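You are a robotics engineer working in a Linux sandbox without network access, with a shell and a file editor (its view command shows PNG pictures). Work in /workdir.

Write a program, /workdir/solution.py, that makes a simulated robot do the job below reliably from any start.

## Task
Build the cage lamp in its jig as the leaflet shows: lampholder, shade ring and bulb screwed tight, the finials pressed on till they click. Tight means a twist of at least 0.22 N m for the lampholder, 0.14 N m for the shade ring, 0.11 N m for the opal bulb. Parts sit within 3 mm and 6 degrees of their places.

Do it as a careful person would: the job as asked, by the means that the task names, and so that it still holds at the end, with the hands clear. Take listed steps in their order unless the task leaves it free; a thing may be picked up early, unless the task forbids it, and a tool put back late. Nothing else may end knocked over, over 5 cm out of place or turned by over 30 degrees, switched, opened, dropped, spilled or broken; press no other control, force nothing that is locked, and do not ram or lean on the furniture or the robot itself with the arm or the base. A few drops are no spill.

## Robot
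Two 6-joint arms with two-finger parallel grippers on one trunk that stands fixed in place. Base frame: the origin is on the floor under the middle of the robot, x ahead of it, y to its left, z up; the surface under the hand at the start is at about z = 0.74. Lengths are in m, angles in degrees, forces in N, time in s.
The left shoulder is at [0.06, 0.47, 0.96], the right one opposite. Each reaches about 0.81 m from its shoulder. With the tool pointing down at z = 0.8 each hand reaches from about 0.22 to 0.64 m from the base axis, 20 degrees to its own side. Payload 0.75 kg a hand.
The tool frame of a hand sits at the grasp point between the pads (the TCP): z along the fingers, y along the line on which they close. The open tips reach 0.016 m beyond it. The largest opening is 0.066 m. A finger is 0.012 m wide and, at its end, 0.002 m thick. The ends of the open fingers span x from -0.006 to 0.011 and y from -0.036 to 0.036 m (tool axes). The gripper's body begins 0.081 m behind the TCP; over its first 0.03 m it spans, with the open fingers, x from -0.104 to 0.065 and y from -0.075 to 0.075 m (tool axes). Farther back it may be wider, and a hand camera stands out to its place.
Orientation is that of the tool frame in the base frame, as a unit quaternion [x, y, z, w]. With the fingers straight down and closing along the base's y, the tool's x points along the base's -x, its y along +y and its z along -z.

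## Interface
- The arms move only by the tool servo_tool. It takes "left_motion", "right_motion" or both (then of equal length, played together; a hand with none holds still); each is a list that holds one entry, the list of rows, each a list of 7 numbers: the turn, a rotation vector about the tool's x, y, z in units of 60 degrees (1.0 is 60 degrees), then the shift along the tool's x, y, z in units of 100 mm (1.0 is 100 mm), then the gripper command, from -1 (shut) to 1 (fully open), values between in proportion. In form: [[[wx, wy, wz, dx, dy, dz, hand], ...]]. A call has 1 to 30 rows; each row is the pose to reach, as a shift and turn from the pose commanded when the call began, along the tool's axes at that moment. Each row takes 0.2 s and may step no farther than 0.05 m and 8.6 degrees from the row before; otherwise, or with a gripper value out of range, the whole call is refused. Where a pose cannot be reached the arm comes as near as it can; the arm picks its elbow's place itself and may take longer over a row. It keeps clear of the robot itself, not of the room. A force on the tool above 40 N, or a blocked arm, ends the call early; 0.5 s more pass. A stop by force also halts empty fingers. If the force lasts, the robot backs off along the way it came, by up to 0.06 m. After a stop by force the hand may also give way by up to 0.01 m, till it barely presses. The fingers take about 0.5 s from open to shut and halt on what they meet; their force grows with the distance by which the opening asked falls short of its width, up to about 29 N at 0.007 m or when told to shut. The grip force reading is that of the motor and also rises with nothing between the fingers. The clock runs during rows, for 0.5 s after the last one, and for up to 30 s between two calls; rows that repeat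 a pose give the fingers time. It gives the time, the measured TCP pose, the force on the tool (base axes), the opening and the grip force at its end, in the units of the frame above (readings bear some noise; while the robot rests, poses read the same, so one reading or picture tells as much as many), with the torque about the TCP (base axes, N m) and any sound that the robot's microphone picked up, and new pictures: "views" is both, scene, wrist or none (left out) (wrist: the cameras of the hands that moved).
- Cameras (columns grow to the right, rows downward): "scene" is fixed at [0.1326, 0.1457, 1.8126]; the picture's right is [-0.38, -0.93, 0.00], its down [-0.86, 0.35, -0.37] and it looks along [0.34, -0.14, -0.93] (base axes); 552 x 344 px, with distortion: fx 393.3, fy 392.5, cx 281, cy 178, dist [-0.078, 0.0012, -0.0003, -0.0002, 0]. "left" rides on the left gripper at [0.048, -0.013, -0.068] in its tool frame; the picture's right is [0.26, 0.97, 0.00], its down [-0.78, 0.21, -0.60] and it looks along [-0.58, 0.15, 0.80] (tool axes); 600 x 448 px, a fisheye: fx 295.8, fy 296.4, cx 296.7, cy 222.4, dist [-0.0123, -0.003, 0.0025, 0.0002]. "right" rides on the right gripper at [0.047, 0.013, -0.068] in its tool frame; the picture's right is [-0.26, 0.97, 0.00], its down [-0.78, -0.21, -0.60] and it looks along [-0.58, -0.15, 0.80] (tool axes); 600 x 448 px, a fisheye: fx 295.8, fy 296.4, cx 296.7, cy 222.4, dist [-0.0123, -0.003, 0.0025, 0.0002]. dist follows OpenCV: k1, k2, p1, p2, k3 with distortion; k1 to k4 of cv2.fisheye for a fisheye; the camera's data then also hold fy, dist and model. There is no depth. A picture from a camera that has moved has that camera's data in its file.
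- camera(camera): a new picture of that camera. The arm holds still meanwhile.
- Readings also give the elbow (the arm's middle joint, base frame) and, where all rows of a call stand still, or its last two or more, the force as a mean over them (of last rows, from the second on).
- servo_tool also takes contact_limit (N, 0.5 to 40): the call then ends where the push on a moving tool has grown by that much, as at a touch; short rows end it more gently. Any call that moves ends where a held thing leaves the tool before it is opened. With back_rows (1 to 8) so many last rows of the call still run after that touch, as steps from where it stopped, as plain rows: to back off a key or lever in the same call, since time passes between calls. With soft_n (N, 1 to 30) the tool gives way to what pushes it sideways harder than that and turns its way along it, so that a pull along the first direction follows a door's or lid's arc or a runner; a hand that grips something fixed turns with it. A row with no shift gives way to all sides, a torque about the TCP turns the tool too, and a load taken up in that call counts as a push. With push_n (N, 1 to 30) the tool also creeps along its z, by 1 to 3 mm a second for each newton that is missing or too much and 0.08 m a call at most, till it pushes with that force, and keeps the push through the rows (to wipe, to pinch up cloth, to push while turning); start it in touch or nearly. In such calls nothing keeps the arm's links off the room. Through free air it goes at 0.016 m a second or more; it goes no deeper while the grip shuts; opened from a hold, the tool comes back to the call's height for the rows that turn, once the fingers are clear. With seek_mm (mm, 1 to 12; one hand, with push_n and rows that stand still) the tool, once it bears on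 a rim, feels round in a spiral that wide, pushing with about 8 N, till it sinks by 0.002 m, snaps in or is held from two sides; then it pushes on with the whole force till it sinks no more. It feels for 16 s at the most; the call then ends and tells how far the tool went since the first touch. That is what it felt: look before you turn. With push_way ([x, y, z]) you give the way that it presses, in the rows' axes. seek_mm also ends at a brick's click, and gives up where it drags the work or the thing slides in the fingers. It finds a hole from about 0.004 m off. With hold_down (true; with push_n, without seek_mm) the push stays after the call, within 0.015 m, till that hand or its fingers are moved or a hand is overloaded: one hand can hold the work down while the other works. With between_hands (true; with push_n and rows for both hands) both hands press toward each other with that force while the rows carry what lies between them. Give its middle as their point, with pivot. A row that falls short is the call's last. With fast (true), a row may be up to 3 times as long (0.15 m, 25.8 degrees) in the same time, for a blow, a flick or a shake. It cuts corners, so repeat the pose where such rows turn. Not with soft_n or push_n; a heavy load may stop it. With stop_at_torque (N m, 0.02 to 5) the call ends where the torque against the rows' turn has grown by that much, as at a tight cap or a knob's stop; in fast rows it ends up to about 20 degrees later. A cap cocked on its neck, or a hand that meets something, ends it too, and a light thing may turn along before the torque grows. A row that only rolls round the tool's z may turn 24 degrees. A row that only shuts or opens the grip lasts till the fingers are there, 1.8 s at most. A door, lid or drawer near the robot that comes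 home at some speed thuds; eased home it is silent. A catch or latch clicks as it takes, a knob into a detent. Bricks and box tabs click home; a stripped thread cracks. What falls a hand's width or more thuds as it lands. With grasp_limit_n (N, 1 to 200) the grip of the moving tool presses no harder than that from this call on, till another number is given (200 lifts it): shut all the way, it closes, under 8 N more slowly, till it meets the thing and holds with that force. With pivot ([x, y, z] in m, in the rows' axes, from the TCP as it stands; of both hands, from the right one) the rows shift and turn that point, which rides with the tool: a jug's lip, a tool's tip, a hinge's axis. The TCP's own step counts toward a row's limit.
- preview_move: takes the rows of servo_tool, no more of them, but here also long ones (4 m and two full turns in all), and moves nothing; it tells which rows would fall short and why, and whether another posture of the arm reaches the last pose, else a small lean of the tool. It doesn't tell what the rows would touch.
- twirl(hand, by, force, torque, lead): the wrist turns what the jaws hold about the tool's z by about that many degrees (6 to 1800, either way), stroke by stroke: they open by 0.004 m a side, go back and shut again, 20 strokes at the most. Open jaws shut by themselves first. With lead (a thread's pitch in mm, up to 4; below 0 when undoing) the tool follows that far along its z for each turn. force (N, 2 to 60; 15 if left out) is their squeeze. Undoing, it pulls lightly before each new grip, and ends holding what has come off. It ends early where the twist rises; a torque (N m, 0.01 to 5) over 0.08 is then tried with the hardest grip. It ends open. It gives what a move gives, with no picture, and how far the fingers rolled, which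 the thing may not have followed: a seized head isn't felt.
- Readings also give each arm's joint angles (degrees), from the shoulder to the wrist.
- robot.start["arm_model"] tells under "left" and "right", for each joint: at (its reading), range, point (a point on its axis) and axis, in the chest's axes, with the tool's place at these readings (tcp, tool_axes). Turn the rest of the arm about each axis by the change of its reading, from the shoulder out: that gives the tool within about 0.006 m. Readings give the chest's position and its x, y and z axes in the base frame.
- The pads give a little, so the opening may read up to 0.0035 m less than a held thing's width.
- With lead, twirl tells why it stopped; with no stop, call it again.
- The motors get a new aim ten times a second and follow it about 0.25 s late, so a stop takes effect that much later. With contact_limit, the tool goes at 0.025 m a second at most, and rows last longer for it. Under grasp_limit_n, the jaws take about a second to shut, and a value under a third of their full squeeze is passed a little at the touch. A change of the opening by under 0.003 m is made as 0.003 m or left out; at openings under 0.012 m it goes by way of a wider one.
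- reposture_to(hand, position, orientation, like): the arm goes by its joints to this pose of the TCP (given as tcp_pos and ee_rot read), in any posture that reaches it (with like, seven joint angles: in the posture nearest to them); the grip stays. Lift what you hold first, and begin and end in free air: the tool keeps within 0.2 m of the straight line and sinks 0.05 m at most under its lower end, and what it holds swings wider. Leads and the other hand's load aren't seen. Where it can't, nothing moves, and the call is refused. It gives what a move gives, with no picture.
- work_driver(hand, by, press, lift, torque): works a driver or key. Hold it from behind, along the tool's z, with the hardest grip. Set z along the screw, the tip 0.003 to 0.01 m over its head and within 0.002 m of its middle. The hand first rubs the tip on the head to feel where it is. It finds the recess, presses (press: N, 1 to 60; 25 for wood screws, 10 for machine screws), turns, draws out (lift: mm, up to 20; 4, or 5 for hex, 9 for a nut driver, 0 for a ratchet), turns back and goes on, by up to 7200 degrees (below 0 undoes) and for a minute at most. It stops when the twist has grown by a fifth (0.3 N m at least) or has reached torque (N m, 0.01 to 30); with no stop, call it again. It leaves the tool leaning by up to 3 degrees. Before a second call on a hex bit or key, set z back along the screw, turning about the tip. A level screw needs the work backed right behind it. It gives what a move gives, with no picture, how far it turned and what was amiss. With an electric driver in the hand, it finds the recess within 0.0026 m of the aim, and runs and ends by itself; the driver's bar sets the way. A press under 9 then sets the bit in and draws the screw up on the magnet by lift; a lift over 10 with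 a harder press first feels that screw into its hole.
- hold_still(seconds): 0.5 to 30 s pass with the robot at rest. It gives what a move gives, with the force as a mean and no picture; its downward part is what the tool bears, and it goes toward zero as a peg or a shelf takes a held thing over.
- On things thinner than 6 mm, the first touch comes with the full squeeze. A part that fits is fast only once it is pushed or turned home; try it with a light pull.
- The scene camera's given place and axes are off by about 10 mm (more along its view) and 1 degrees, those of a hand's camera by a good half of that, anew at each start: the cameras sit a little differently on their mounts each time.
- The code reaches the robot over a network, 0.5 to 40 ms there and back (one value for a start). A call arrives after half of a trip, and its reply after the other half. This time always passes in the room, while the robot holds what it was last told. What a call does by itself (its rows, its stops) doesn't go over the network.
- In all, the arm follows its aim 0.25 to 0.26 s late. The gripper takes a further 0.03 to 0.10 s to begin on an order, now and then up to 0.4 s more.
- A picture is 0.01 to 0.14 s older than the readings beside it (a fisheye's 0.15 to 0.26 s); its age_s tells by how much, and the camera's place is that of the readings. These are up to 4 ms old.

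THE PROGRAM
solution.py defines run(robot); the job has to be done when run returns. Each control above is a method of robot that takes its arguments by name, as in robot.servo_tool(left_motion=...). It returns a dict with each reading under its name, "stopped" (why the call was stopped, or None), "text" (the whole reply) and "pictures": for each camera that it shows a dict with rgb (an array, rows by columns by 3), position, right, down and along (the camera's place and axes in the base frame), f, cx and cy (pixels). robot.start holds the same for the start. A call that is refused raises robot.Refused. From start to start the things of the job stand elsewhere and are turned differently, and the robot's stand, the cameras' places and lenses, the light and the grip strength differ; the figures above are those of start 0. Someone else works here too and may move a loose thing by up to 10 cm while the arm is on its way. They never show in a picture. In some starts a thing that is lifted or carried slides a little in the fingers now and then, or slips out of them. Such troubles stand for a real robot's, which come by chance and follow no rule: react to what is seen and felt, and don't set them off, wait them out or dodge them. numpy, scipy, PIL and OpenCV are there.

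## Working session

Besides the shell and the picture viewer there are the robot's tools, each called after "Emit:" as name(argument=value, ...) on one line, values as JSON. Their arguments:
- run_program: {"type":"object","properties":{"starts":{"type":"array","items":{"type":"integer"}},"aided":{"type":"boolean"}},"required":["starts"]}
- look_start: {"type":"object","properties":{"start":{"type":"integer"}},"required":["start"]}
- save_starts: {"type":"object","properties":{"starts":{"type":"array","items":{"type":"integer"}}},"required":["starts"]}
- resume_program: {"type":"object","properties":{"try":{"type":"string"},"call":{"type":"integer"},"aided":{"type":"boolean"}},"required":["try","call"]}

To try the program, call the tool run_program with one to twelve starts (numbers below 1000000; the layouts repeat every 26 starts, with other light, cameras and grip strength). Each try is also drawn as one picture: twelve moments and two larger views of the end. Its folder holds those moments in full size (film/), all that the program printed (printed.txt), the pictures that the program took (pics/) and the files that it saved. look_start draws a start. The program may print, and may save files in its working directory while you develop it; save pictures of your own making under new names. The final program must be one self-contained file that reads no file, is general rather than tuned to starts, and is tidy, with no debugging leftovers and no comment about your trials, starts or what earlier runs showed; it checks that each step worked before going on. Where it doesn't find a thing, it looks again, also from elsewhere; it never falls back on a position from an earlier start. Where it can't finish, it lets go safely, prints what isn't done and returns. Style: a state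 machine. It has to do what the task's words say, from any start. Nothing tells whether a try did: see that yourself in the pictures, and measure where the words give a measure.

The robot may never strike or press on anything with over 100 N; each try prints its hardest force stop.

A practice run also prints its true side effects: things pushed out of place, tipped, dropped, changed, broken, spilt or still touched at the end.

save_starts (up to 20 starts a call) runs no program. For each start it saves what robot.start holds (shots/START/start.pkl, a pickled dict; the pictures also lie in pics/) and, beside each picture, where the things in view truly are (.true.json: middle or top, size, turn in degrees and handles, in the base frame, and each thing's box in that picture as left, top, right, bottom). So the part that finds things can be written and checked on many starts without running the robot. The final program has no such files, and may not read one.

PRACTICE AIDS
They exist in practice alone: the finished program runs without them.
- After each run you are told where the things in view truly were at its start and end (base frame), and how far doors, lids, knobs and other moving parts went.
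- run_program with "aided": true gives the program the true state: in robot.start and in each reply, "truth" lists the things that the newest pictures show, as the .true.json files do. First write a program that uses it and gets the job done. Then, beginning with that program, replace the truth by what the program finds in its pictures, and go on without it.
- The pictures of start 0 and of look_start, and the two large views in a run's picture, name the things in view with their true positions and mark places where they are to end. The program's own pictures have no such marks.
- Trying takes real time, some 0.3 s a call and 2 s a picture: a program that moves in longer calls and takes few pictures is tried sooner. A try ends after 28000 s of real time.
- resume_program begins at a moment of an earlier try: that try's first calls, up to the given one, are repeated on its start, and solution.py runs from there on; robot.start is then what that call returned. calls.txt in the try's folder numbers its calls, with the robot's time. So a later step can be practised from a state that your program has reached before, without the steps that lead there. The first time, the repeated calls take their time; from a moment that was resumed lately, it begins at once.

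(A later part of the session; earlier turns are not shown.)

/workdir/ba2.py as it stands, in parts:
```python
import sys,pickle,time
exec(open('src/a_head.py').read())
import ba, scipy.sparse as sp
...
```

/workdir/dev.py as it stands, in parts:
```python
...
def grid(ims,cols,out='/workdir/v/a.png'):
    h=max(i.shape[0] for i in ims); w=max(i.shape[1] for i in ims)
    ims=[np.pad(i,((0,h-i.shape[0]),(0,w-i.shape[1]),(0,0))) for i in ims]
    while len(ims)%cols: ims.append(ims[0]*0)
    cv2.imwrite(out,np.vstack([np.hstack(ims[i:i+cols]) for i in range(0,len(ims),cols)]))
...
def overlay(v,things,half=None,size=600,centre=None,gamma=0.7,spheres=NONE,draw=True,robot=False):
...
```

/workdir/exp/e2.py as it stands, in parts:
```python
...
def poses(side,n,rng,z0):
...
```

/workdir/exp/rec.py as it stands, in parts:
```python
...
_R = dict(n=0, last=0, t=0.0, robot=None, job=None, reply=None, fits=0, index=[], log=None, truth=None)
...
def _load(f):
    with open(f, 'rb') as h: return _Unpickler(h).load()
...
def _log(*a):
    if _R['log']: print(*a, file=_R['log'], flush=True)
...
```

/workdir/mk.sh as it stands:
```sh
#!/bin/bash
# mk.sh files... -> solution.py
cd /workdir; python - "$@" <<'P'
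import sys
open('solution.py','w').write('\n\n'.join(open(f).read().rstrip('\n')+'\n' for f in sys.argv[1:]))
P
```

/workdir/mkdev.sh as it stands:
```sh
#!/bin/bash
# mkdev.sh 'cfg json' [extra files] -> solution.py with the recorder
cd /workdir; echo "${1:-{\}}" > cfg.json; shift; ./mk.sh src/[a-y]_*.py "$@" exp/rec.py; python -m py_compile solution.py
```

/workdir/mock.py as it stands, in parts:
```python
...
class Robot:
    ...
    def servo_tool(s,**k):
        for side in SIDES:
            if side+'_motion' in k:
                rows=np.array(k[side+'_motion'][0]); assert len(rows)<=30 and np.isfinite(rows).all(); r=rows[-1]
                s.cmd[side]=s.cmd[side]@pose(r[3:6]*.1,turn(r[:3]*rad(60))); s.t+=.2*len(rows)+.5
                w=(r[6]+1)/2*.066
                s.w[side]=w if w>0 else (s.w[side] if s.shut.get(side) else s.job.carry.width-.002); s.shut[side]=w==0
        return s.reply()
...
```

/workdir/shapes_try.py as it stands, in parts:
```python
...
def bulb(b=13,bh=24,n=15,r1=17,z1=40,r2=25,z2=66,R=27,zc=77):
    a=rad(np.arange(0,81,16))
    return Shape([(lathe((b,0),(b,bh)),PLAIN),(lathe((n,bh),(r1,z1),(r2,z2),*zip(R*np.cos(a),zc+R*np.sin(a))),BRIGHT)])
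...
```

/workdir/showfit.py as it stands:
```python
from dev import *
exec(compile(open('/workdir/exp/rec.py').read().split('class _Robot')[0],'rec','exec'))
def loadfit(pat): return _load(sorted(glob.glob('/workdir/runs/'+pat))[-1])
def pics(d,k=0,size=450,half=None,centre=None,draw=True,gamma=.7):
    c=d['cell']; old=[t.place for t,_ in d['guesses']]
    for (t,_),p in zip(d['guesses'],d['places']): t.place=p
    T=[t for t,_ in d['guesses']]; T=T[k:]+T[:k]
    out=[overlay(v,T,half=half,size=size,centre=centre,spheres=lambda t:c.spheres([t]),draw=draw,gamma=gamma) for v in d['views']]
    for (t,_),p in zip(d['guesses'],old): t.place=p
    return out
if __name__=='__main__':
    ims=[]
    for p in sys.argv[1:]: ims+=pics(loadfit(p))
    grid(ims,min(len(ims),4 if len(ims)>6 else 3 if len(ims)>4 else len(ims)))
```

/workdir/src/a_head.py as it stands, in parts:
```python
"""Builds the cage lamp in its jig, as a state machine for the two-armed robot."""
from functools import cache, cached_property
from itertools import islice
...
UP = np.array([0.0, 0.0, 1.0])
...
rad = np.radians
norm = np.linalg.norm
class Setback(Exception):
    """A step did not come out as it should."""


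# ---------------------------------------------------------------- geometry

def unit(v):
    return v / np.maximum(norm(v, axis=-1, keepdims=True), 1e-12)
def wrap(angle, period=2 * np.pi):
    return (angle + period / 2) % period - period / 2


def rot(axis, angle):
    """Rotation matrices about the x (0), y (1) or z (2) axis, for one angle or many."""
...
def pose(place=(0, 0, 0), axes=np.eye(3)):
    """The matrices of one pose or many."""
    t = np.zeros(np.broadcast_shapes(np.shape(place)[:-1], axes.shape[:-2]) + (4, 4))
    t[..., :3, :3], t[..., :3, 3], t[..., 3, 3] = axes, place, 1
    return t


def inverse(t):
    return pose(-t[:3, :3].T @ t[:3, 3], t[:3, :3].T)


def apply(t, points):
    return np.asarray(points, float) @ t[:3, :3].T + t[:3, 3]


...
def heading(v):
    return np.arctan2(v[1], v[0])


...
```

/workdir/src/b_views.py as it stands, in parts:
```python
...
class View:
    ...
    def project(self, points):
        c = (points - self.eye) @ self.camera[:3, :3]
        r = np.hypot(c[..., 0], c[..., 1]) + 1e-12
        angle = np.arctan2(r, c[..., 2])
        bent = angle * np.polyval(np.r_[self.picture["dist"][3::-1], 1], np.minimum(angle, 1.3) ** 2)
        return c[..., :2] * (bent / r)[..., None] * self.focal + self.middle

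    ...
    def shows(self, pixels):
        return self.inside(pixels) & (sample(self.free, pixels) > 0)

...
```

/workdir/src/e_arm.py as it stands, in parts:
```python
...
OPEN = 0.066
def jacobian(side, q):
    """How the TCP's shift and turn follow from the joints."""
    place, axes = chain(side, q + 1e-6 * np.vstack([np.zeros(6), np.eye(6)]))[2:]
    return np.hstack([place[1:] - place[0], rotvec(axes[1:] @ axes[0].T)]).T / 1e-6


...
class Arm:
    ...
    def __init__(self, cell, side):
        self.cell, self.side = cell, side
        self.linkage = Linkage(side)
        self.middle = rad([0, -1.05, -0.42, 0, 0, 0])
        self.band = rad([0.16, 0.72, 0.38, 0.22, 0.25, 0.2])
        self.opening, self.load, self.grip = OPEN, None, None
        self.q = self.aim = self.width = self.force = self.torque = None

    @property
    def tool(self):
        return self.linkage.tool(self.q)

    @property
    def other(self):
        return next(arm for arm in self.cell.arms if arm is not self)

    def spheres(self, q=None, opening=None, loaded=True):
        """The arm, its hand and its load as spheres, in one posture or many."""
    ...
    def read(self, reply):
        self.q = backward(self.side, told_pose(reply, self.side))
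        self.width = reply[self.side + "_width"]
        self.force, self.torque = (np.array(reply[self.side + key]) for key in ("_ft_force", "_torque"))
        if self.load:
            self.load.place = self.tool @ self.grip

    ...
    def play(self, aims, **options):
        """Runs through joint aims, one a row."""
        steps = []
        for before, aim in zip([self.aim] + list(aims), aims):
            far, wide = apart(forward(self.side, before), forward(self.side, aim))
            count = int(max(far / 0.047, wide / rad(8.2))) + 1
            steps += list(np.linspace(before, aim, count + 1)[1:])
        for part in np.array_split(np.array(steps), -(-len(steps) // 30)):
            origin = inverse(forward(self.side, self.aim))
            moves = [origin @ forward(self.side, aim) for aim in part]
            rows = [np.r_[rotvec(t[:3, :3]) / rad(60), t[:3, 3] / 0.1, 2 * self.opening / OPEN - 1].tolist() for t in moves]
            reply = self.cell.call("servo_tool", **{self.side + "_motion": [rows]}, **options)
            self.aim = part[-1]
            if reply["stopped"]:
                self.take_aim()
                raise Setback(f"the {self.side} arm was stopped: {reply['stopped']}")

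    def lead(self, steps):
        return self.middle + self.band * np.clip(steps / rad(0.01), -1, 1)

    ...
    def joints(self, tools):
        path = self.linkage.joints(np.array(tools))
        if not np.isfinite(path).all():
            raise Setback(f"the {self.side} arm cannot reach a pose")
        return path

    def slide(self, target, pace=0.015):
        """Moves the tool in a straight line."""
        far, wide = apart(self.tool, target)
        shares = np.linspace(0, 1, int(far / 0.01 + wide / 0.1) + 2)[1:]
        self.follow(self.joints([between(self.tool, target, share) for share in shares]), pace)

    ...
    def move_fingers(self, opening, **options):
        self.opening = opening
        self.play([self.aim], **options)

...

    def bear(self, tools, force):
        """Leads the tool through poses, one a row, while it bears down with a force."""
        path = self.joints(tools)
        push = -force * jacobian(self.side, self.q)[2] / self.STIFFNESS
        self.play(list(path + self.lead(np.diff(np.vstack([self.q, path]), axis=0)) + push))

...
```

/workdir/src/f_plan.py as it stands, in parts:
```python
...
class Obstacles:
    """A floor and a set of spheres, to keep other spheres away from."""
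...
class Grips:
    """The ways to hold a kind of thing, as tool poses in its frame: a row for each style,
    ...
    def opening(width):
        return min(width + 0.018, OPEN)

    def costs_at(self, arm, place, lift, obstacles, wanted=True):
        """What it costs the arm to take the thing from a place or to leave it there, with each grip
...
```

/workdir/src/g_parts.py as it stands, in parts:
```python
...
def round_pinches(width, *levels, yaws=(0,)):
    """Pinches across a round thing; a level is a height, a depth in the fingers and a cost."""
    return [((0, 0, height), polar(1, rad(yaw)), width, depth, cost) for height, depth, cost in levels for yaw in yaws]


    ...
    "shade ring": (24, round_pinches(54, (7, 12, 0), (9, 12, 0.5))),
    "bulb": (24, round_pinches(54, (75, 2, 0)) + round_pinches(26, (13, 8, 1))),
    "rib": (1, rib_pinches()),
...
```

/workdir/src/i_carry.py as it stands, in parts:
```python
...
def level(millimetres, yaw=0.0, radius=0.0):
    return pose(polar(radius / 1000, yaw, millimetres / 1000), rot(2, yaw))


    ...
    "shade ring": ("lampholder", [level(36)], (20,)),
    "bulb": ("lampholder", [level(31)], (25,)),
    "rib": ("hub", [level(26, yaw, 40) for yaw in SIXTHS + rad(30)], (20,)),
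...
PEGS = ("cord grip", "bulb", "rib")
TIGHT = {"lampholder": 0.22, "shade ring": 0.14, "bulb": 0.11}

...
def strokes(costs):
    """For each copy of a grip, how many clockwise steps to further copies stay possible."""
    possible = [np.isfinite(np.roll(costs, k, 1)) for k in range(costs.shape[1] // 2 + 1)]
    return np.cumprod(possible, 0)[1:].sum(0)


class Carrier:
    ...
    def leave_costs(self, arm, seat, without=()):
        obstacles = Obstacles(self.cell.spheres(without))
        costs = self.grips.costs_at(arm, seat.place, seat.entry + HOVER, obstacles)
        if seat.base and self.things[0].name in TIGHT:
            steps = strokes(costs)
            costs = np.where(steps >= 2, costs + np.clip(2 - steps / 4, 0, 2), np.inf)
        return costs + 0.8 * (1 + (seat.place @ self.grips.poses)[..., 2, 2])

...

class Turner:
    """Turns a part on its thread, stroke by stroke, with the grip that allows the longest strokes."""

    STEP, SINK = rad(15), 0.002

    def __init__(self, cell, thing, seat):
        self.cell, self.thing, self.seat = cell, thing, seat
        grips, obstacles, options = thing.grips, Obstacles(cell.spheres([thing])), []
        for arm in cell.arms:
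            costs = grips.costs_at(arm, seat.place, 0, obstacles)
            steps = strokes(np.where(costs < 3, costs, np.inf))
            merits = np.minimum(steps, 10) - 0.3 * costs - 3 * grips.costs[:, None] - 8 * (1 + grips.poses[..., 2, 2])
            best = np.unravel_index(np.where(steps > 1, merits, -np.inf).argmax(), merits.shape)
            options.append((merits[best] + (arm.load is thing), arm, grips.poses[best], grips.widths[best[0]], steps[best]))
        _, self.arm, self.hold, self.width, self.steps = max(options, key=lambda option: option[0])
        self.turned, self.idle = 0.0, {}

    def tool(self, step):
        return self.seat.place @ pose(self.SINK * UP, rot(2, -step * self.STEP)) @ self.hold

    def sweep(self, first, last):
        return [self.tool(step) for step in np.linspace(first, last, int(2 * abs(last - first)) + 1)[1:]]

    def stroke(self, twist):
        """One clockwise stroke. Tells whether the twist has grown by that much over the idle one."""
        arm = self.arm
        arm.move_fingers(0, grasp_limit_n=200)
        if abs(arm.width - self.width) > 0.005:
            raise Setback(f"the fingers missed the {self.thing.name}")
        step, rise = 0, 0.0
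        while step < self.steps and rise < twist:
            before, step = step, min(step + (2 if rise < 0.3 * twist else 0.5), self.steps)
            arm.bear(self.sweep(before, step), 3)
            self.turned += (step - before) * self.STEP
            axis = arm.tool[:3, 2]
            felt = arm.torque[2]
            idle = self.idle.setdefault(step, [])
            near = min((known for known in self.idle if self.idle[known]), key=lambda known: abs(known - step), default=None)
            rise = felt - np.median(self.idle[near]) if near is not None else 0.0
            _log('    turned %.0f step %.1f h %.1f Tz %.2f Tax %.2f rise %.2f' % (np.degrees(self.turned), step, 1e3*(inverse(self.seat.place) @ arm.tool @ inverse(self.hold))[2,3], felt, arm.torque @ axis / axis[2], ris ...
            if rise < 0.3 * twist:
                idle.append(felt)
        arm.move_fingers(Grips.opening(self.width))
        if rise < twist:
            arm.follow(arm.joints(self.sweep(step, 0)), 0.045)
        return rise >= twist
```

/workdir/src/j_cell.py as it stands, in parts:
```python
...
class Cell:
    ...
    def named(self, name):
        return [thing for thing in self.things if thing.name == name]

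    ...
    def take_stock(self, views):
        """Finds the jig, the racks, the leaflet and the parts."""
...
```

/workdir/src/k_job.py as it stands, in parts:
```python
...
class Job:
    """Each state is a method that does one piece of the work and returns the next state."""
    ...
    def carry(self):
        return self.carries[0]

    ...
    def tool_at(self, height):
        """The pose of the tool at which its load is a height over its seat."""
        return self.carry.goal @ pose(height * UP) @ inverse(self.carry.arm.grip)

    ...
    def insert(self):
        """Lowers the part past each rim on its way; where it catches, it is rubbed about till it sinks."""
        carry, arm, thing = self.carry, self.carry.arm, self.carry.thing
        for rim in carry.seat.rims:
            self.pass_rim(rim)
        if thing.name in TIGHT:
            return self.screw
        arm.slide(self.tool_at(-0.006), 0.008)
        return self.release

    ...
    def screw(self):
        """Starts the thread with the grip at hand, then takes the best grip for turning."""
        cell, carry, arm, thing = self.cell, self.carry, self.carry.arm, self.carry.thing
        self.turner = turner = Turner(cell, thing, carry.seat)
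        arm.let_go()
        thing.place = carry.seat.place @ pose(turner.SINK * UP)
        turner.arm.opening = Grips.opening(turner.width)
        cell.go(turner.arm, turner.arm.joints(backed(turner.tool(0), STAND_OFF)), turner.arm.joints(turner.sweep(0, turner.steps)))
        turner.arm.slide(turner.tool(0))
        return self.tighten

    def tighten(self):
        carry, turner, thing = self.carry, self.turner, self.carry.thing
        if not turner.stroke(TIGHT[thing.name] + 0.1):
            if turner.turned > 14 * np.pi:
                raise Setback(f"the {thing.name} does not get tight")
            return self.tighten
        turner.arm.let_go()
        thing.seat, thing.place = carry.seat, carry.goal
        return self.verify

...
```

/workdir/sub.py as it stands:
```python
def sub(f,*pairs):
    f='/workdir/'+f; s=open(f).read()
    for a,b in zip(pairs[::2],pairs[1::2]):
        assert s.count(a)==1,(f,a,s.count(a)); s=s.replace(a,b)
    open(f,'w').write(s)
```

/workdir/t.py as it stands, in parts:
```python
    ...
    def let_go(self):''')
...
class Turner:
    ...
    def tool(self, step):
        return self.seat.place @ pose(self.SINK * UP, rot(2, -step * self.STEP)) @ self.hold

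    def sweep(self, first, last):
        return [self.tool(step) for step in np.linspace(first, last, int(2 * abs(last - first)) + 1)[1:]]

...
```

View /workdir/runs/012_start0/film.png

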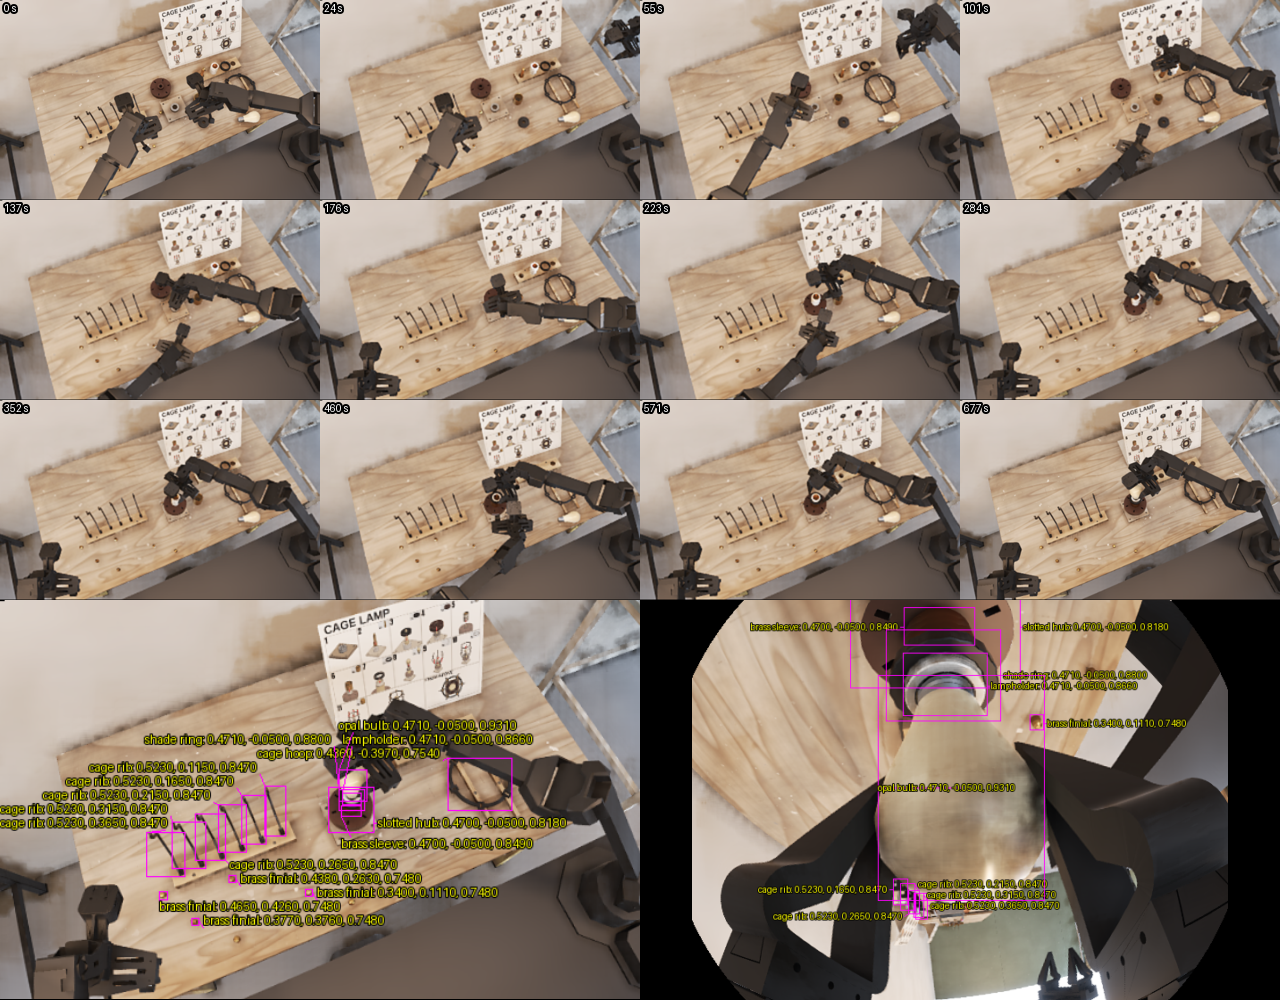

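```bash
cd /workdir && awk '/^FETCH bulb/{f=1} f' runs/012_start0/log.txt | cut -c1-230 | head -32; awk '/^INSERT sleeve/{f=1} /^TIGHTEN shade/{exit} f' runs/012_start0/log.txt | grep servo | cut -c1-200; export OMP_NUM_THREADS=1; python showfit.py '012_start0/fit/0206*' '012_start0/fit/0213*' '012_start0/fit/0222*' '012_start0/fit/0319*'
```

```text
FETCH bulb (call 304, 619s, cpu 7)
  307 625.0s servo r18  hold[120.5 68.7 -96.2][12.7 -15.5 -39.2] w65.9 F[8 2 -0] T[-0.07 0.21 0.12]  
  308 628.9s servo r17  hold[1.6 3.3 -50.9][-0.6 0.1 -0.0] w65.9 F[2 -1 -4] T[0.13 0.02 -0.02]  
  309 camera right
  FIT 0309_8_bulb 1 bulb 0.81/187 d[1.3 0.9 -3.3][-2.3 0.6 0.4] e[0.9 0.9 0.7 0.4 0.1 0.2] drift [0.0 -0.0 0.0]
GRASP bulb (call 308, 629s, cpu 8)
  310 633.3s servo r19  hold[1.5 2.3 -0.6][-0.3 0.3 0.2] w65.9 F[0 -1 -5] T[0.16 0.02 -0.02]  
  311 634.6s servo r4  hold[0.8 1.8 0.1][-0.1 -0.3 -0.4] w65.9 F[-0 0 -5] T[-0.06 0.01 0.05]  
  312 636.1s servo r4  hold[1.4 2.1 -0.1][-0.3 -0.0 -0.2] w65.9 F[-1 1 -3] T[-0.14 -0.04 -0.10]  
  313 637.5s servo r1 grasp_limit_n=200  hold[1.3 2.0 -0.1][-0.3 -0.0 -0.2] w49.0 F[1 -1 0] T[-0.02 -0.01 0.08]  
  314 641.0s servo r15  seat[-164.6 -258.9 -83.0][-0.4 -100.7 122.5] w49.0 F[-1 1 -2] T[-0.10 -0.07 -0.11]  
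BRING bulb (call 314, 641s, cpu 8)
  315 646.4s servo r22  seat[-70.1 -92.0 129.2][-12.5 59.6 -70.3] w49.0 F[-10 -4 -4] T[-0.02 -0.17 -0.17]  
  316 651.1s servo r21  seat[-0.5 -1.4 34.5][-0.3 0.3 0.2] w49.0 F[-2 -1 -1] T[0.05 0.12 0.08]  
ALIGN bulb (call 316, 651s, cpu 9)
  317 camera right
  318 657.2s servo l27   w65.8 F[3 -6 1] T[0.09 0.10 0.10]  
  319 camera left
  FIT 0319_9_bulb 2 bulb 0.56/333 d[1.5 -3.1 -0.5][-3.4 -1.1 0.0] e[0.3 0.2 0.2 0.2 0.1 0.0] | lampholder 0.71/104 d[0.2 0.2 -0.2][0.0 0.2 -0.0] e[0.3 0.3 0.2 0.5 0.5 0.0] | jig 0.62 | hub 0.90 drift [-0.7 -0.2 -0.5 -0.6 -0.2 -0.4
INSERT bulb (call 318, 657s, cpu 9)
  320 659.5s servo r8  seat[0.7 -1.6 25.7][-0.6 -0.1 0.0] w49.0 F[-3 -1 -1] T[-0.02 -0.09 -0.06]  
  321 661.4s servo r7  seat[-1.2 -0.6 17.3][-0.3 0.1 0.1] w49.0 F[-5 -3 -1] T[0.13 -0.05 -0.12]  
SCREW bulb (call 321, 661s, cpu 9)
  322 662.6s servo r1  hold[1.8 0.3 -1.6][-0.3 -3.7 0.1] w65.9 F[1 1 0] T[-0.13 0.05 0.20]  
  323 664.5s servo r7  hold[8.1 -0.1 -49.6][-0.8 -3.2 0.3] w65.9 F[5 1 0] T[-0.16 0.08 0.18]  
  324 670.5s servo l27   w65.8 F[-1 -1 2] T[0.14 0.15 0.03]  
  325 673.3s servo r11  hold[-37.1 -18.9 -26.9][-62.0 17.2 -85.6] w65.9 F[-12 -7 -4] T[0.01 -0.18 -0.05]  
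  326 675.6s servo r9  hold[-0.2 1.1 0.3][-62.1 17.2 -85.2] w65.9 F[-2 -1 -1] T[0.06 -0.13 -0.07]  
TIGHTEN bulb (call 326, 676s, cpu 9)
  327 677.0s servo r1 grasp_limit_n=200  hold[-0.1 1.3 0.2][-62.0 17.2 -85.2] w47.0 F[-2 -2 0] T[0.08 -0.17 -0.08]  
  SETBACK the fingers missed the bulb
Traceback (most recent call last):
```

View /workdir/v/a.png

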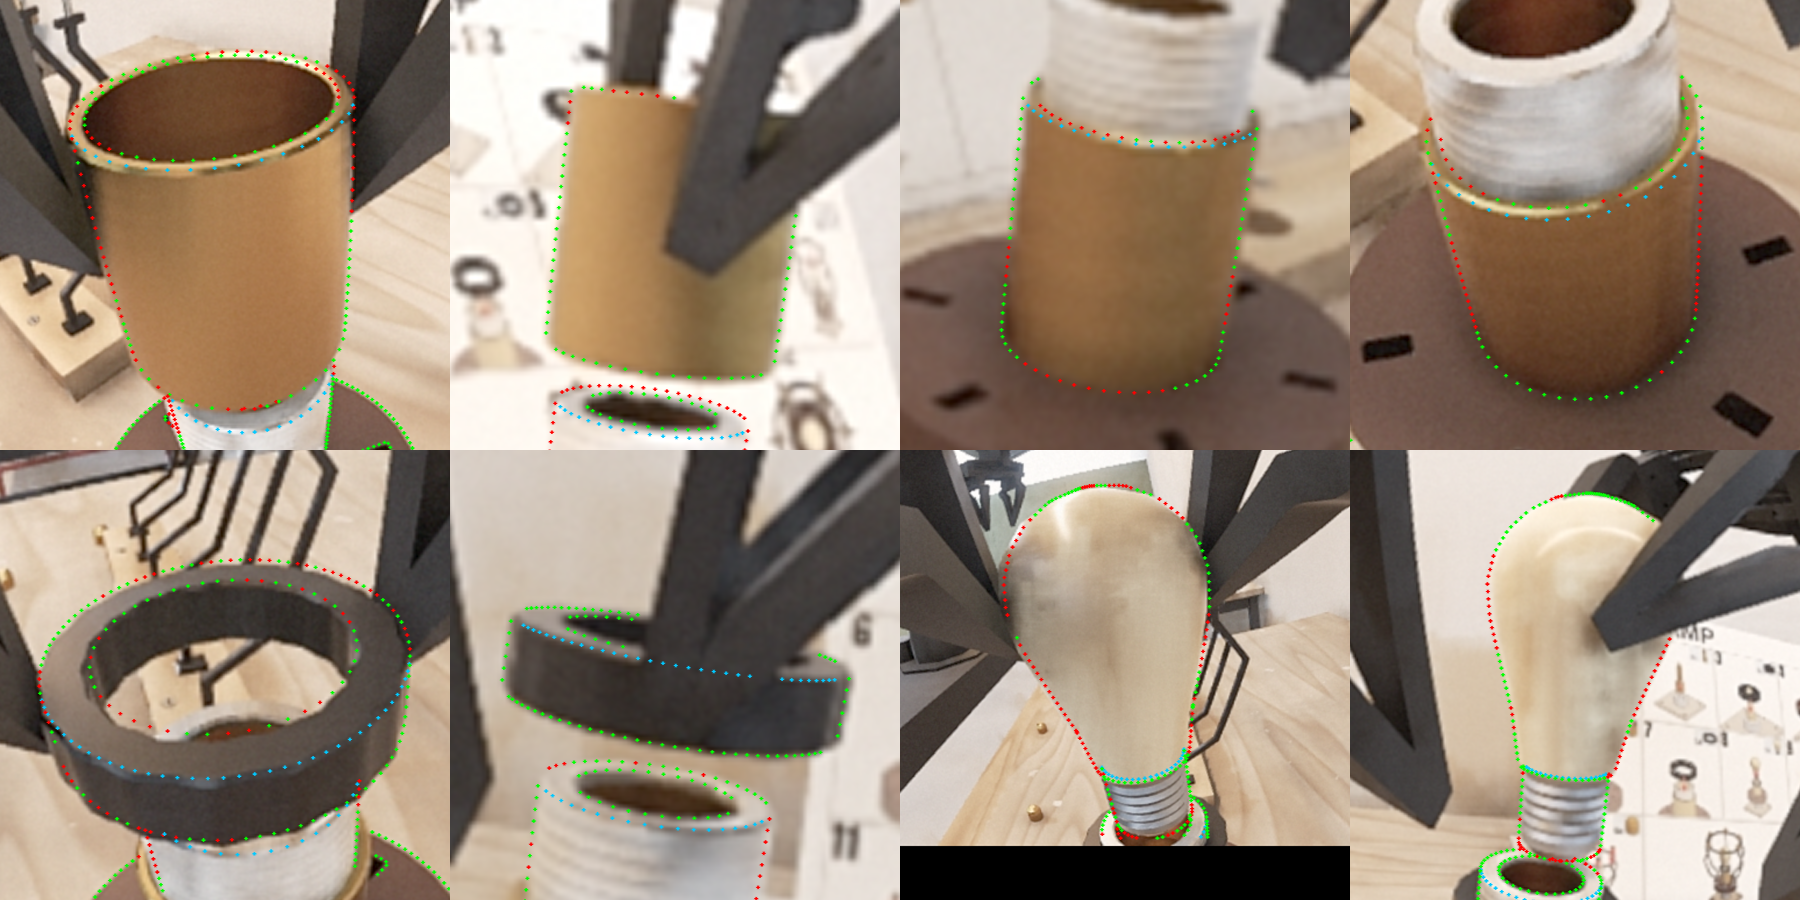

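```bash
cd /workdir && head -3 runs/012_start0/calls.txt; tail -2 runs/012_start0/calls.txt; ls runs/012_start0/ck | tr '\n' ' '; awk '/^TIGHTEN lamp/{n++} n==2' runs/012_start0/log.txt | cut -c1-170 | grep servo
```

```text
1 0.8 s reposture_to
2 1.5 s reposture_to
3 5.1 s servo_tool
326 675.6 s servo_tool
327 677.0 s servo_tool
0099_00_screw.pkl 0104_01_tighten.pkl 0113_02_tighten.pkl 0122_03_tighten.pkl 0131_04_tighten.pkl 0140_05_tighten.pkl 0149_06_tighten.pkl 0158_07_tighten.pkl 0167_08_tighten.pkl 0176_09_tighten.pkl 0185_10_tighten.pkl 0194_11_verify.pkl 0194_12_choose.pkl 0194_13_fetch.pkl 0197_14_grasp.pkl 0202_15_bring.pkl 0203_16_align.pkl 0205_17_insert.pkl 0209_18_release.pkl 0211_19_verify.pkl 0211_20_choose.pkl 0211_21_fetch.pkl 0214_22_grasp.pkl 0218_23_bring.pkl 0219_24_align.pkl 0221_25_insert.pkl 0226_26_screw.pkl 0232_27_tighten.pkl 0241_28_tighten.pkl 0251_29_tighten.pkl 0260_30_tighten.pkl 0269_31_tighten.pkl 0278_32_tighten.pkl 0287_33_tighten.pkl 0296_34_tighten.pkl 0304_35_verify.pkl 0304_36_choose.pkl 0304_37_fetch.pkl 0308_38_grasp.pkl 0314_39_bring.pkl 0316_40_align.pkl 0318_41_insert.pkl 0321_42_screw.pkl 0326_43_tighten.pkl index.pkl   114 252.3s servo r1 grasp_limit_n=200  hold[-0.5 1.0 -1.3][-24.4 0.0 -55.2] w37.3 F[5 4 1] T[-0.11 0.01 0.09]  
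  115 253.6s servo r4  hold[-1.1 0.3 -0.7][-12.2 -0.0 -27.9] w37.3 F[12 10 3] T[-0.06 0.25 0.11]  
  116 254.9s servo r4  hold[-0.9 -0.5 -0.5][-0.1 0.0 -0.7] w37.3 F[10 10 2] T[-0.02 0.16 0.07]  
  117 256.3s servo r4  hold[-0.3 -1.2 -0.9][12.3 -0.1 27.2] w37.3 F[-6 -9 2] T[0.39 -0.10 0.05]  
  118 257.6s servo r4  hold[-0.0 -1.9 -1.1][24.3 -0.3 55.4] w37.3 F[-7 -10 3] T[0.51 -0.06 0.07]  
  119 258.9s servo r4  hold[0.2 -2.1 -1.1][36.4 -0.4 82.9] w37.3 F[-9 -12 1] T[0.35 -0.31 0.14]  
  120 259.9s servo r1  hold[2.4 -1.5 0.8][36.7 0.1 82.6] w56.3 F[-3 -5 2] T[0.15 -0.19 0.10]  
  121 263.8s servo r17  hold[-0.4 -0.9 -1.9][0.3 0.1 0.5] w56.3 F[-9 -8 0] T[0.10 -0.20 0.01]  
  122 267.5s servo r16  hold[0.2 0.8 -0.7][-24.5 0.2 -55.0] w56.3 F[6 4 0] T[-0.03 0.22 0.07]  
```

```bash
cd /workdir && cat > exp/x_strip.py <<'E'
def _tighten(self):
    t = self.turner; arm = t.arm; cfg = _R['cfg']; hit = False; after = 0
    def note(tag):
        rel = inverse(t.seat.place) @ arm.tool @ inverse(t.hold)
        _log('    turned %s %.0f at %.0f h %.1f Tz %.2f w %.1f' % (tag, np.degrees(t.turned), -np.degrees(heading(rel[:3, 0])), 1e3 * rel[2, 3], arm.torque[2], arm.width * 1e3))
    for k in range(14):
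        arm.move_fingers(0); step = 0
        if not hit:
            path = arm.joints(t.sweep(0, t.steps)); push = -3 * jacobian(arm.side, arm.q)[2] / arm.STIFFNESS
            try:
                arm.play(list(path + arm.lead(np.diff(np.vstack([arm.q, path]), axis=0)) + push), stop_at_torque=cfg['sat']); step = t.steps
            except Setback:
                hit = True; step = -heading((inverse(t.seat.place) @ arm.tool @ inverse(t.hold))[:3, 0]) / t.STEP
            t.turned += step * t.STEP; note('free')
        while hit and step < t.steps - 0.4 and after < cfg['after']:
            arm.bear([t.tool(step + 0.5)], 3); step += 0.5; after += 7.5; t.turned += t.STEP / 2; note('step')
        arm.move_fingers(Grips.opening(t.width))
        if after >= cfg['after']: break
        arm.bear(t.sweep(step, 0), 0)
    arm.let_go()
    return self.verify
_tighten.__name__ = 'tighten'; Job.tighten = _tighten
E
./mkdev.sh '{"try":"012_start0","stop":["choose"],"sat":0.08,"after":200}' exp/x_strip.py
```

```text
(no output)
```

Emit:
resume_program(try="012_start0", call=326)

```text
start 0: the program ran to its end; ended at 816 s after 73 calls; force stops 0; side effects: none; picture: runs/013_start0/film.png
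truly, at the start (base frame, m): cord grip middle [0.575, -0.245, 0.793], turned -90.0 degrees; lamp collar middle [0.352, -0.149, 0.748], turned -90.0 degrees; slotted hub middle [0.595, -0.029, 0.76], turned -97.0 degrees; brass sleeve middle [0.465, -0.171, 0.765], turned 20.0 degrees; cage rib middle [0.523, 0.365, 0.847], turned 0.0 degrees; cage rib middle [0.523, 0.315, 0.847], turned 0.0 degrees; cage rib middle [0.523, 0.265, 0.847], turned 0.0 degrees; cage rib middle [0.523, 0.215, 0.847], turned 0.0 degrees; cage rib middle [0.523, 0.165, 0.847], turned 0.0 degrees; cage rib middle [0.523, 0.115, 0.847], turned 0.0 degrees; cage hoop middle [0.436, -0.397, 0.754], turned -88.0 degrees; lampholder middle [0.574, -0.31, 0.792], turned -89.0 degrees; shade ring middle [0.574, -0.382, 0.77], turned -95.0 degrees; opal bulb middle [0.284, -0.355, 0.762], turned 76.0 degrees; brass finial middle [0.34, 0.111, 0.748], turned 136.0 degrees; brass finial middle [0.465, 0.426, 0.748], turned 118.0 degrees
truly, at the end (base frame, m): slotted hub middle [0.47, -0.05, 0.818], turned -150.0 degrees; brass sleeve middle [0.47, -0.05, 0.849], turned 5.0 degrees; cage rib middle [0.523, 0.365, 0.847], turned 0.0 degrees; cage rib middle [0.523, 0.315, 0.847], turned 0.0 degrees; cage rib middle [0.523, 0.265, 0.847], turned 0.0 degrees; cage rib middle [0.523, 0.215, 0.847], turned 0.0 degrees; cage rib middle [0.523, 0.165, 0.847], turned 0.0 degrees; cage rib middle [0.523, 0.115, 0.847], turned 0.0 degrees; cage hoop middle [0.436, -0.397, 0.754], turned -88.0 degrees; lampholder middle [0.47, -0.05, 0.866], turned -36.0 degrees; shade ring middle [0.47, -0.05, 0.88], turned 160.0 degrees; opal bulb middle [0.47, -0.051, 0.92], turned -98.0 degrees; brass finial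 middle [0.34, 0.111, 0.748], turned 136.0 degrees; brass finial middle [0.465, 0.426, 0.748], turned 118.0 degrees; brass finial middle [0.377, 0.376, 0.748], turned -61.0 degrees; brass finial middle [0.438, 0.263, 0.748], turned 163.0 degrees
resume /workdir/runs/012_start0/ck/0326_43_tighten.pkl 675.6 675.6 0.0004358898943540209
ended at call 399 time 816 fitted 6
```

```bash
cd /workdir; cut -c1-260 runs/013_start0/log.txt | grep -v "^  [0-9]* [0-9.]*s servo.*\]  $" | head -70
```

```text
TIGHTEN bulb (call 326, 676s, cpu 1)
    turned free 120 at 120 h 1.6 Tz 0.16 w 46.9
    turned free 240 at 120 h 0.2 Tz 0.14 w 46.9
    turned free 360 at 120 h 0.1 Tz 0.13 w 47.4
    turned free 480 at 121 h 0.8 Tz 0.15 w 47.8
    turned free 600 at 120 h 0.7 Tz 0.15 w 48.2
    turned free 720 at 120 h 0.3 Tz 0.13 w 48.3
    turned free 840 at 121 h 0.5 Tz 0.13 w 48.8
    turned free 960 at 121 h 0.4 Tz 0.16 w 49.1
  360 778.8s servo r16 stop_at_torque=0.08  hold[0.7 1.0 2.2][-1.4 24.0 -2.2] w49.4 F[9 13 7] T[-0.39 0.25 -0.14] stopped in row 15 (right hand): the torque grew by the amount asked; the commanded pose is now the measured one  stopped in row 15 (right hand): t
  361 779.5s repos r  hold[0.7 1.0 2.2][-1.4 24.0 -2.2] w49.4 F[11 12 6] T[-0.32 0.13 -0.07]  
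  SETBACK the right arm was stopped: stopped in row 15 (right hand): the torque grew by the amount asked; the commanded pose is now the measured one
    turned free 1062 at 102 h 0.5 Tz -0.07 w 49.4
    turned step 1070 at 110 h 0.7 Tz 0.26 w 49.4
    turned step 1077 at 117 h 0.7 Tz 0.31 w 49.4
    turned step 1085 at 6 h 0.9 Tz 0.52 w 49.4
    turned step 1092 at 12 h 0.6 Tz 0.77 w 49.3
    turned step 1100 at 18 h 0.3 Tz 0.89 w 49.3
    turned step 1107 at 24 h 0.0 Tz 1.10 w 49.0
    turned step 1115 at 31 h -0.2 Tz 1.30 w 49.1
    turned step 1122 at 38 h -0.8 Tz 1.19 w 49.4
    turned step 1130 at 48 h -1.9 Tz 0.88 w 49.1
    turned step 1137 at 55 h -2.5 Tz 0.91 w 48.3
    turned step 1145 at 62 h -2.6 Tz 1.04 w 48.5
    turned step 1152 at 70 h -3.4 Tz 1.08 w 48.3
    turned step 1160 at 77 h -3.9 Tz 1.26 w 48.8
    turned step 1167 at 85 h -4.3 Tz 0.97 w 49.0
    turned step 1175 at 93 h -4.7 Tz 0.84 w 48.3
    turned step 1182 at 100 h -5.0 Tz 1.05 w 48.0
    turned step 1190 at 108 h -5.7 Tz 0.82 w 47.8
    turned step 1197 at 114 h -5.8 Tz 1.27 w 47.8
    turned step 1205 at 5 h 0.8 Tz 0.66 w 50.7
    turned step 1212 at 11 h 0.4 Tz 0.72 w 49.9
    turned step 1220 at 18 h 0.0 Tz 0.90 w 49.0
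    turned step 1227 at 24 h -0.3 Tz 0.99 w 48.3
    turned step 1235 at 31 h -0.4 Tz 1.21 w 48.2
    turned step 1242 at 39 h -1.4 Tz 1.20 w 48.8
    turned step 1250 at 47 h -2.3 Tz 0.97 w 49.0
    turned step 1257 at 55 h -2.4 Tz 0.83 w 48.2
    turned step 1265 at 62 h -2.6 Tz 1.11 w 48.2
VERIFY bulb (call 397, 816s, cpu 1)
  398 camera left
  399 camera right
  FIT 0399_1_bulb 2 bulb 0.69/155 d[0.7 0.4 0.5][1.3 -1.7 -0.0] e[0.6 0.3 0.9 0.3 0.4 0.0] | jig 0.70 drift [0.0 0.0 0.0 -0.2 0.8 -0.3]
CHOOSE bulb (call 397, 816s, cpu 2)
```

```bash
cd /workdir
export OMP_NUM_THREADS=1 && cat > t.py <<'E'
from showfit import *
from showfit import _load
best=[]
for f in sorted(glob.glob('runs/01[1]*/survey*.pkl'))+sorted(glob.glob('runs/008*/survey*.pkl')):
    d=_load(f); V=d['views']; c=d['cell']; c.take_stock(V)
    for t in c.named('rib'):
        p=apply(t.place,[.028,0,.175])
        for v in V:
            px=v.project(p[None])
            if v.shows(px)[0]: best.append((norm(v.eye-p),v,t,p))
best.sort(key=lambda b:b[0]); ims=[]
for dd,v,t,p in best[:12]:
    print('%.3f'%dd,end=' '); ims.append(overlay(v,[t],half=0.022*296/dd,size=400,centre=p,draw=False,gamma=.5))
grid(ims,4)
E
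python t.py
```

```text
0.154 0.154 0.158 0.159 0.165 0.166 0.187 0.187 0.195 0.195 0.204 0.204 
```

View /workdir/v/a.png

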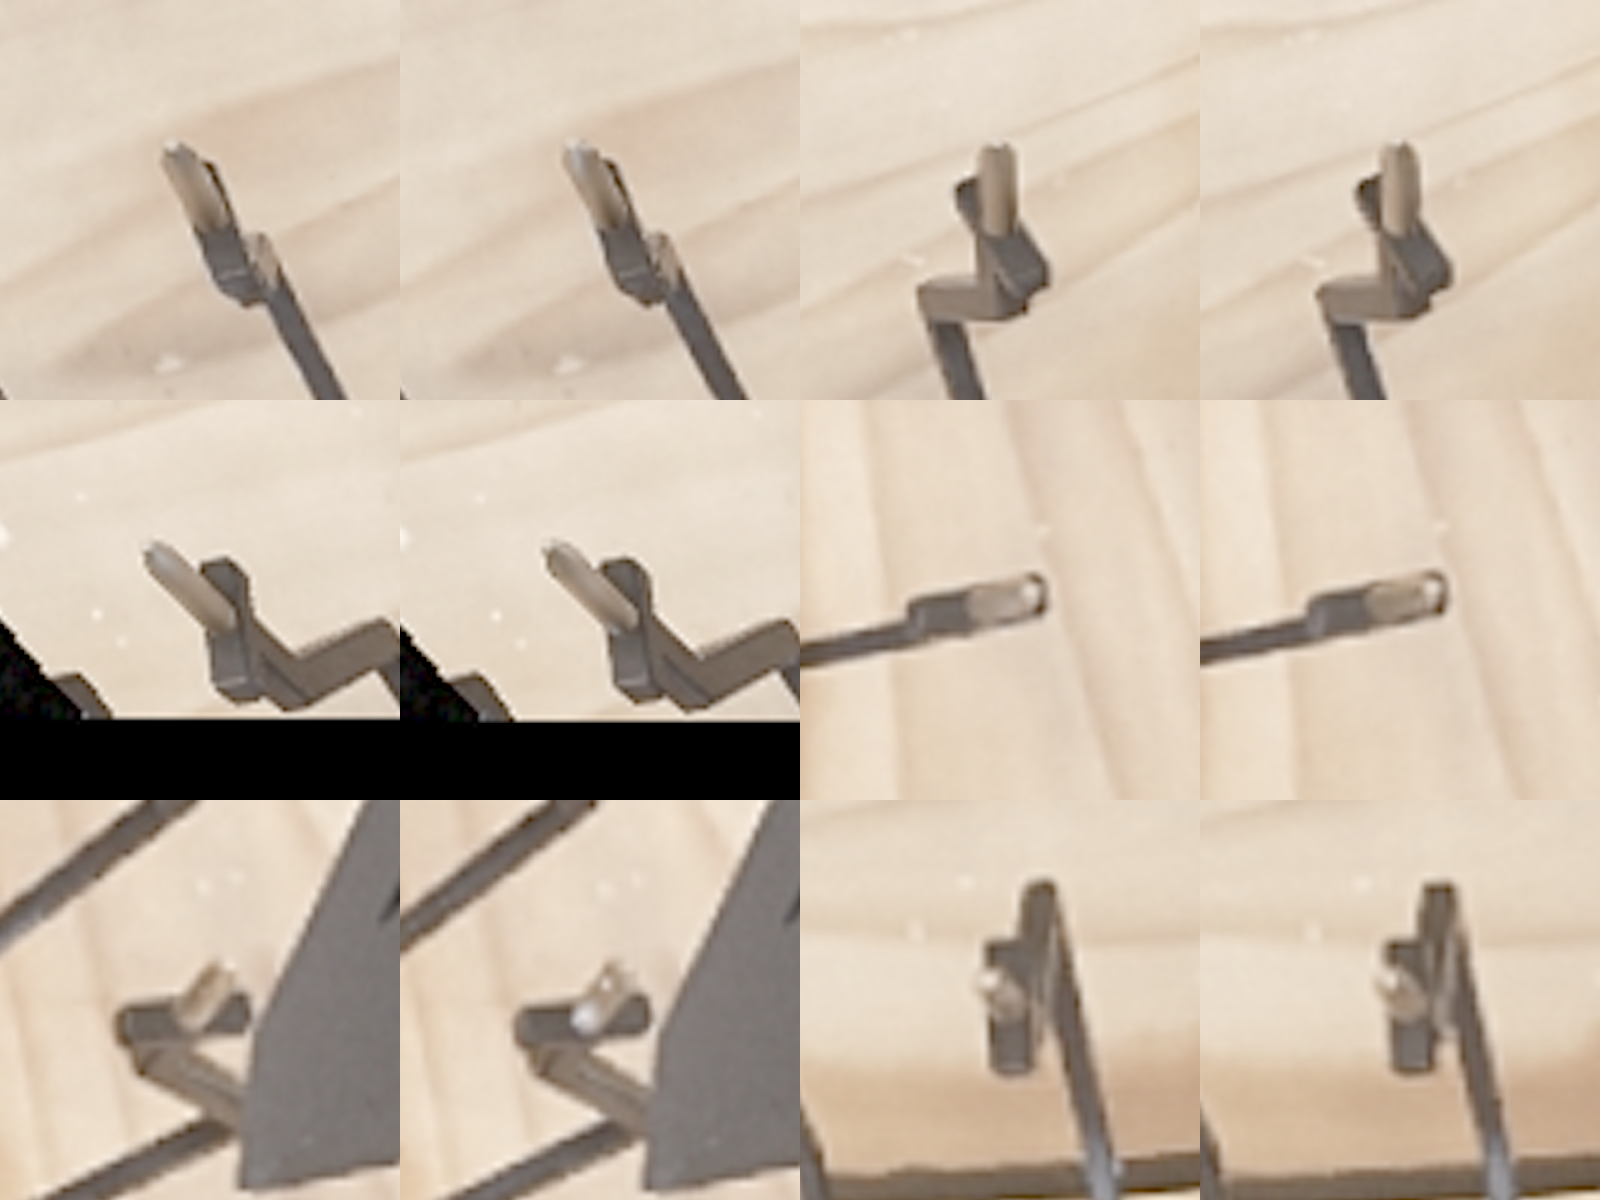

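```bash
cd /workdir && export OMP_NUM_THREADS=1 && cat > t.py <<'E'
from sub import sub
s=open('src/i_carry.py').read(); s=s[:s.index('\n\nclass Turner')]
s+='''

class Turner:
    """Turns a part on its thread, stroke by stroke, with the grip that allows the longest strokes."""

    STEP = rad(15)

    def __init__(self, cell, thing, seat):
        self.thing, self.seat, self.thread = thing, seat, THREADS[thing.name]
        grips, obstacles, options = thing.grips, Obstacles(cell.spheres([thing])), []
        for arm in cell.arms:
            costs = grips.costs_at(arm, seat.place, 0, obstacles)
            steps = strokes(np.where(costs < 3.5, costs, np.inf))
            merits = np.minimum(steps, 10) - 0.3 * costs - 3 * grips.costs[:, None] - 8 * (1 + grips.poses[..., 2, 2])
            merits[steps < 2] = -np.inf
            best = np.unravel_index(merits.argmax(), merits.shape)
            options.append((merits[best] + (arm.load is thing), arm, grips.poses[best], grips.widths[best[0]], steps[best]))
        _, self.arm, self.hold, self.width, self.steps = max(options, key=lambda option: option[0])
        self.turns, self.idle, self.twist = 0.0, [0.15], 0.0

    @property
    def place(self):
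        return self.seat.place @ pose(max(1 - self.turns / self.thread.turns, 0) * self.thread.travel * UP)

    @property
    def step(self):
        """How far the hand has got in its stroke."""
        return wrap(-heading((inverse(self.tool(self.steps / 2)) @ self.arm.tool @ inverse(self.hold))[:3, 0]))

    def tool(self, step):
        return self.place @ pose(axes=rot(2, -step * self.STEP)) @ self.hold

    def sweep(self, first, last):
        return [self.tool(step) for step in np.linspace(first, last, int(2 * abs(last - first)) + 2)[1:]]

    def stroke(self):
        """One clockwise stroke: fast while the part runs free, then in small steps while its twist is
        measured against the reading of free strokes. Ends open, and tells whether the part is tight."""
        arm, step = self.arm, 0.0
        arm.move_fingers(0, grasp_limit_n=200)
        if abs(arm.width - self.width) > 0.006:
            raise Setback(f"the fingers missed the {self.thing.name}")
        if self.twist < 0.1:
            try:
                arm.bear(self.sweep(0, self.steps), 3, stop_at_torque=0.08)
                step = self.steps
                self.idle.append(arm.torque[2])
            except Stopped:
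                off = arm.tool[:3, :3] @ self.tool(0)[:3, :3].T
                step = np.clip(wrap(-heading(off[:, 0]) - 1.5) + 1.5, 0, None) / self.STEP
                self.twist = 0.1
        while step < self.steps and 0.1 <= self.twist < self.thread.twist:
            step += 0.35
            arm.bear([self.tool(step)], 3)
            self.twist = max(arm.torque[2] - max(np.median(self.idle), 0.1), 0.1)
        self.turns += step * self.STEP / (2 * np.pi)
        arm.move_fingers(Grips.opening(self.width))
        if self.twist < self.thread.twist:
            arm.bear(self.sweep(step, 0), 0)
        return self.twist >= self.thread.twist
'''
a=s.index('    @property\n    def step(self):'); b=s.index('    def tool(self, step)'); s=s[:a]+s[b:]
open('src/i_carry.py','w').write(s)
sub('src/i_carry.py','TIGHT = {"lampholder": 0.22, "shade ring": 0.14, "bulb": 0.11}','''
# The twist given to each thread lies well over what counts as tight, and under that of the thread below it.
Thread = namedtuple("Thread", "twist turns travel")
THREADS = {"lampholder": Thread(0.55, 4, 0.006), "shade ring": Thread(0.28, 3.25, 0.0065), "bulb": Thread(0.23, 3, 0.011)}''',
'name in TIGHT','name in THREADS','"bulb": ("lampholder", [level(31)], (25,))','"bulb": ("lampholder", [level(30)], (26,))')
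sub('src/a_head.py','from functools','from collections import namedtuple\nfrom functools','''should."""
''','''should."""


class Stopped(Setback):
    """A move ended before its last row."""
''')
sub('src/e_arm.py','raise Setback(f"the {self.side} arm was stopped','raise Stopped(f"the {self.side} arm was stopped','def bear(self, tools, force):','def bear(self, tools, force, **options):',
'axis=0)) + push))','axis=0)) + push), **options)')
sub('src/g_parts.py','round_pinches(54, (75, 2, 0))','round_pinches(51, (75, 2, 0))')
sub('src/k_job.py','''        if thing.name in TIGHT:
            return self.screw
        arm.slide(self.tool_at(-0.006), 0.008)
        return self.release''','''        arm.slide(self.tool_at(THREADS[thing.name].travel - 0.005 if thing.name in THREADS else -0.006), 0.008)
        return self.screw if thing.name in THREADS else self.release''',
'carry.seat.place @ pose(turner.SINK * UP)','turner.place',
'''turner.stroke(TIGHT[thing.name] + 0.1):
            if turner.turned > 14 * np.pi:''','''turner.stroke():
            if turner.turns > turner.thread.turns + 3:''')
sub('src/f_plan.py','return min(width + 0.018, OPEN)','return OPEN if width > 0.045 else width + 0.018')
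sub('mock.py','''                s.w[side]=w if''','''                if 'stop_at_torque' in k: s.job.turner.twist=9
                s.w[side]=w if''','s.job.carry.width-.002','s.job.carry.width-.001')
E
python t.py; python mock.py 0
```

```text
0 SETBACK in choose no way was found to carry the rib
0 [ 0.47 -0.04] cpu 37 sim 538 calls 195 pics 64  fini:l1.0(12>12)* cord:r0.3(11>12) coll:r0.4(12>12) hub:r1.8(36>36) lamp:r0.2(23>24) slee:r0.7(23>24) shad:r0.7(23>24) bulb:r1.5(31>48) rib:l1.0(52>50) [bring 8s] rib:l1.2(52>50) rib:l1.1(55>34)+r1.1(16>12) rib:l1.4(55>34)+r1.4(16>12) rib:l2.2(19>47)+r2.2(64>59)
```

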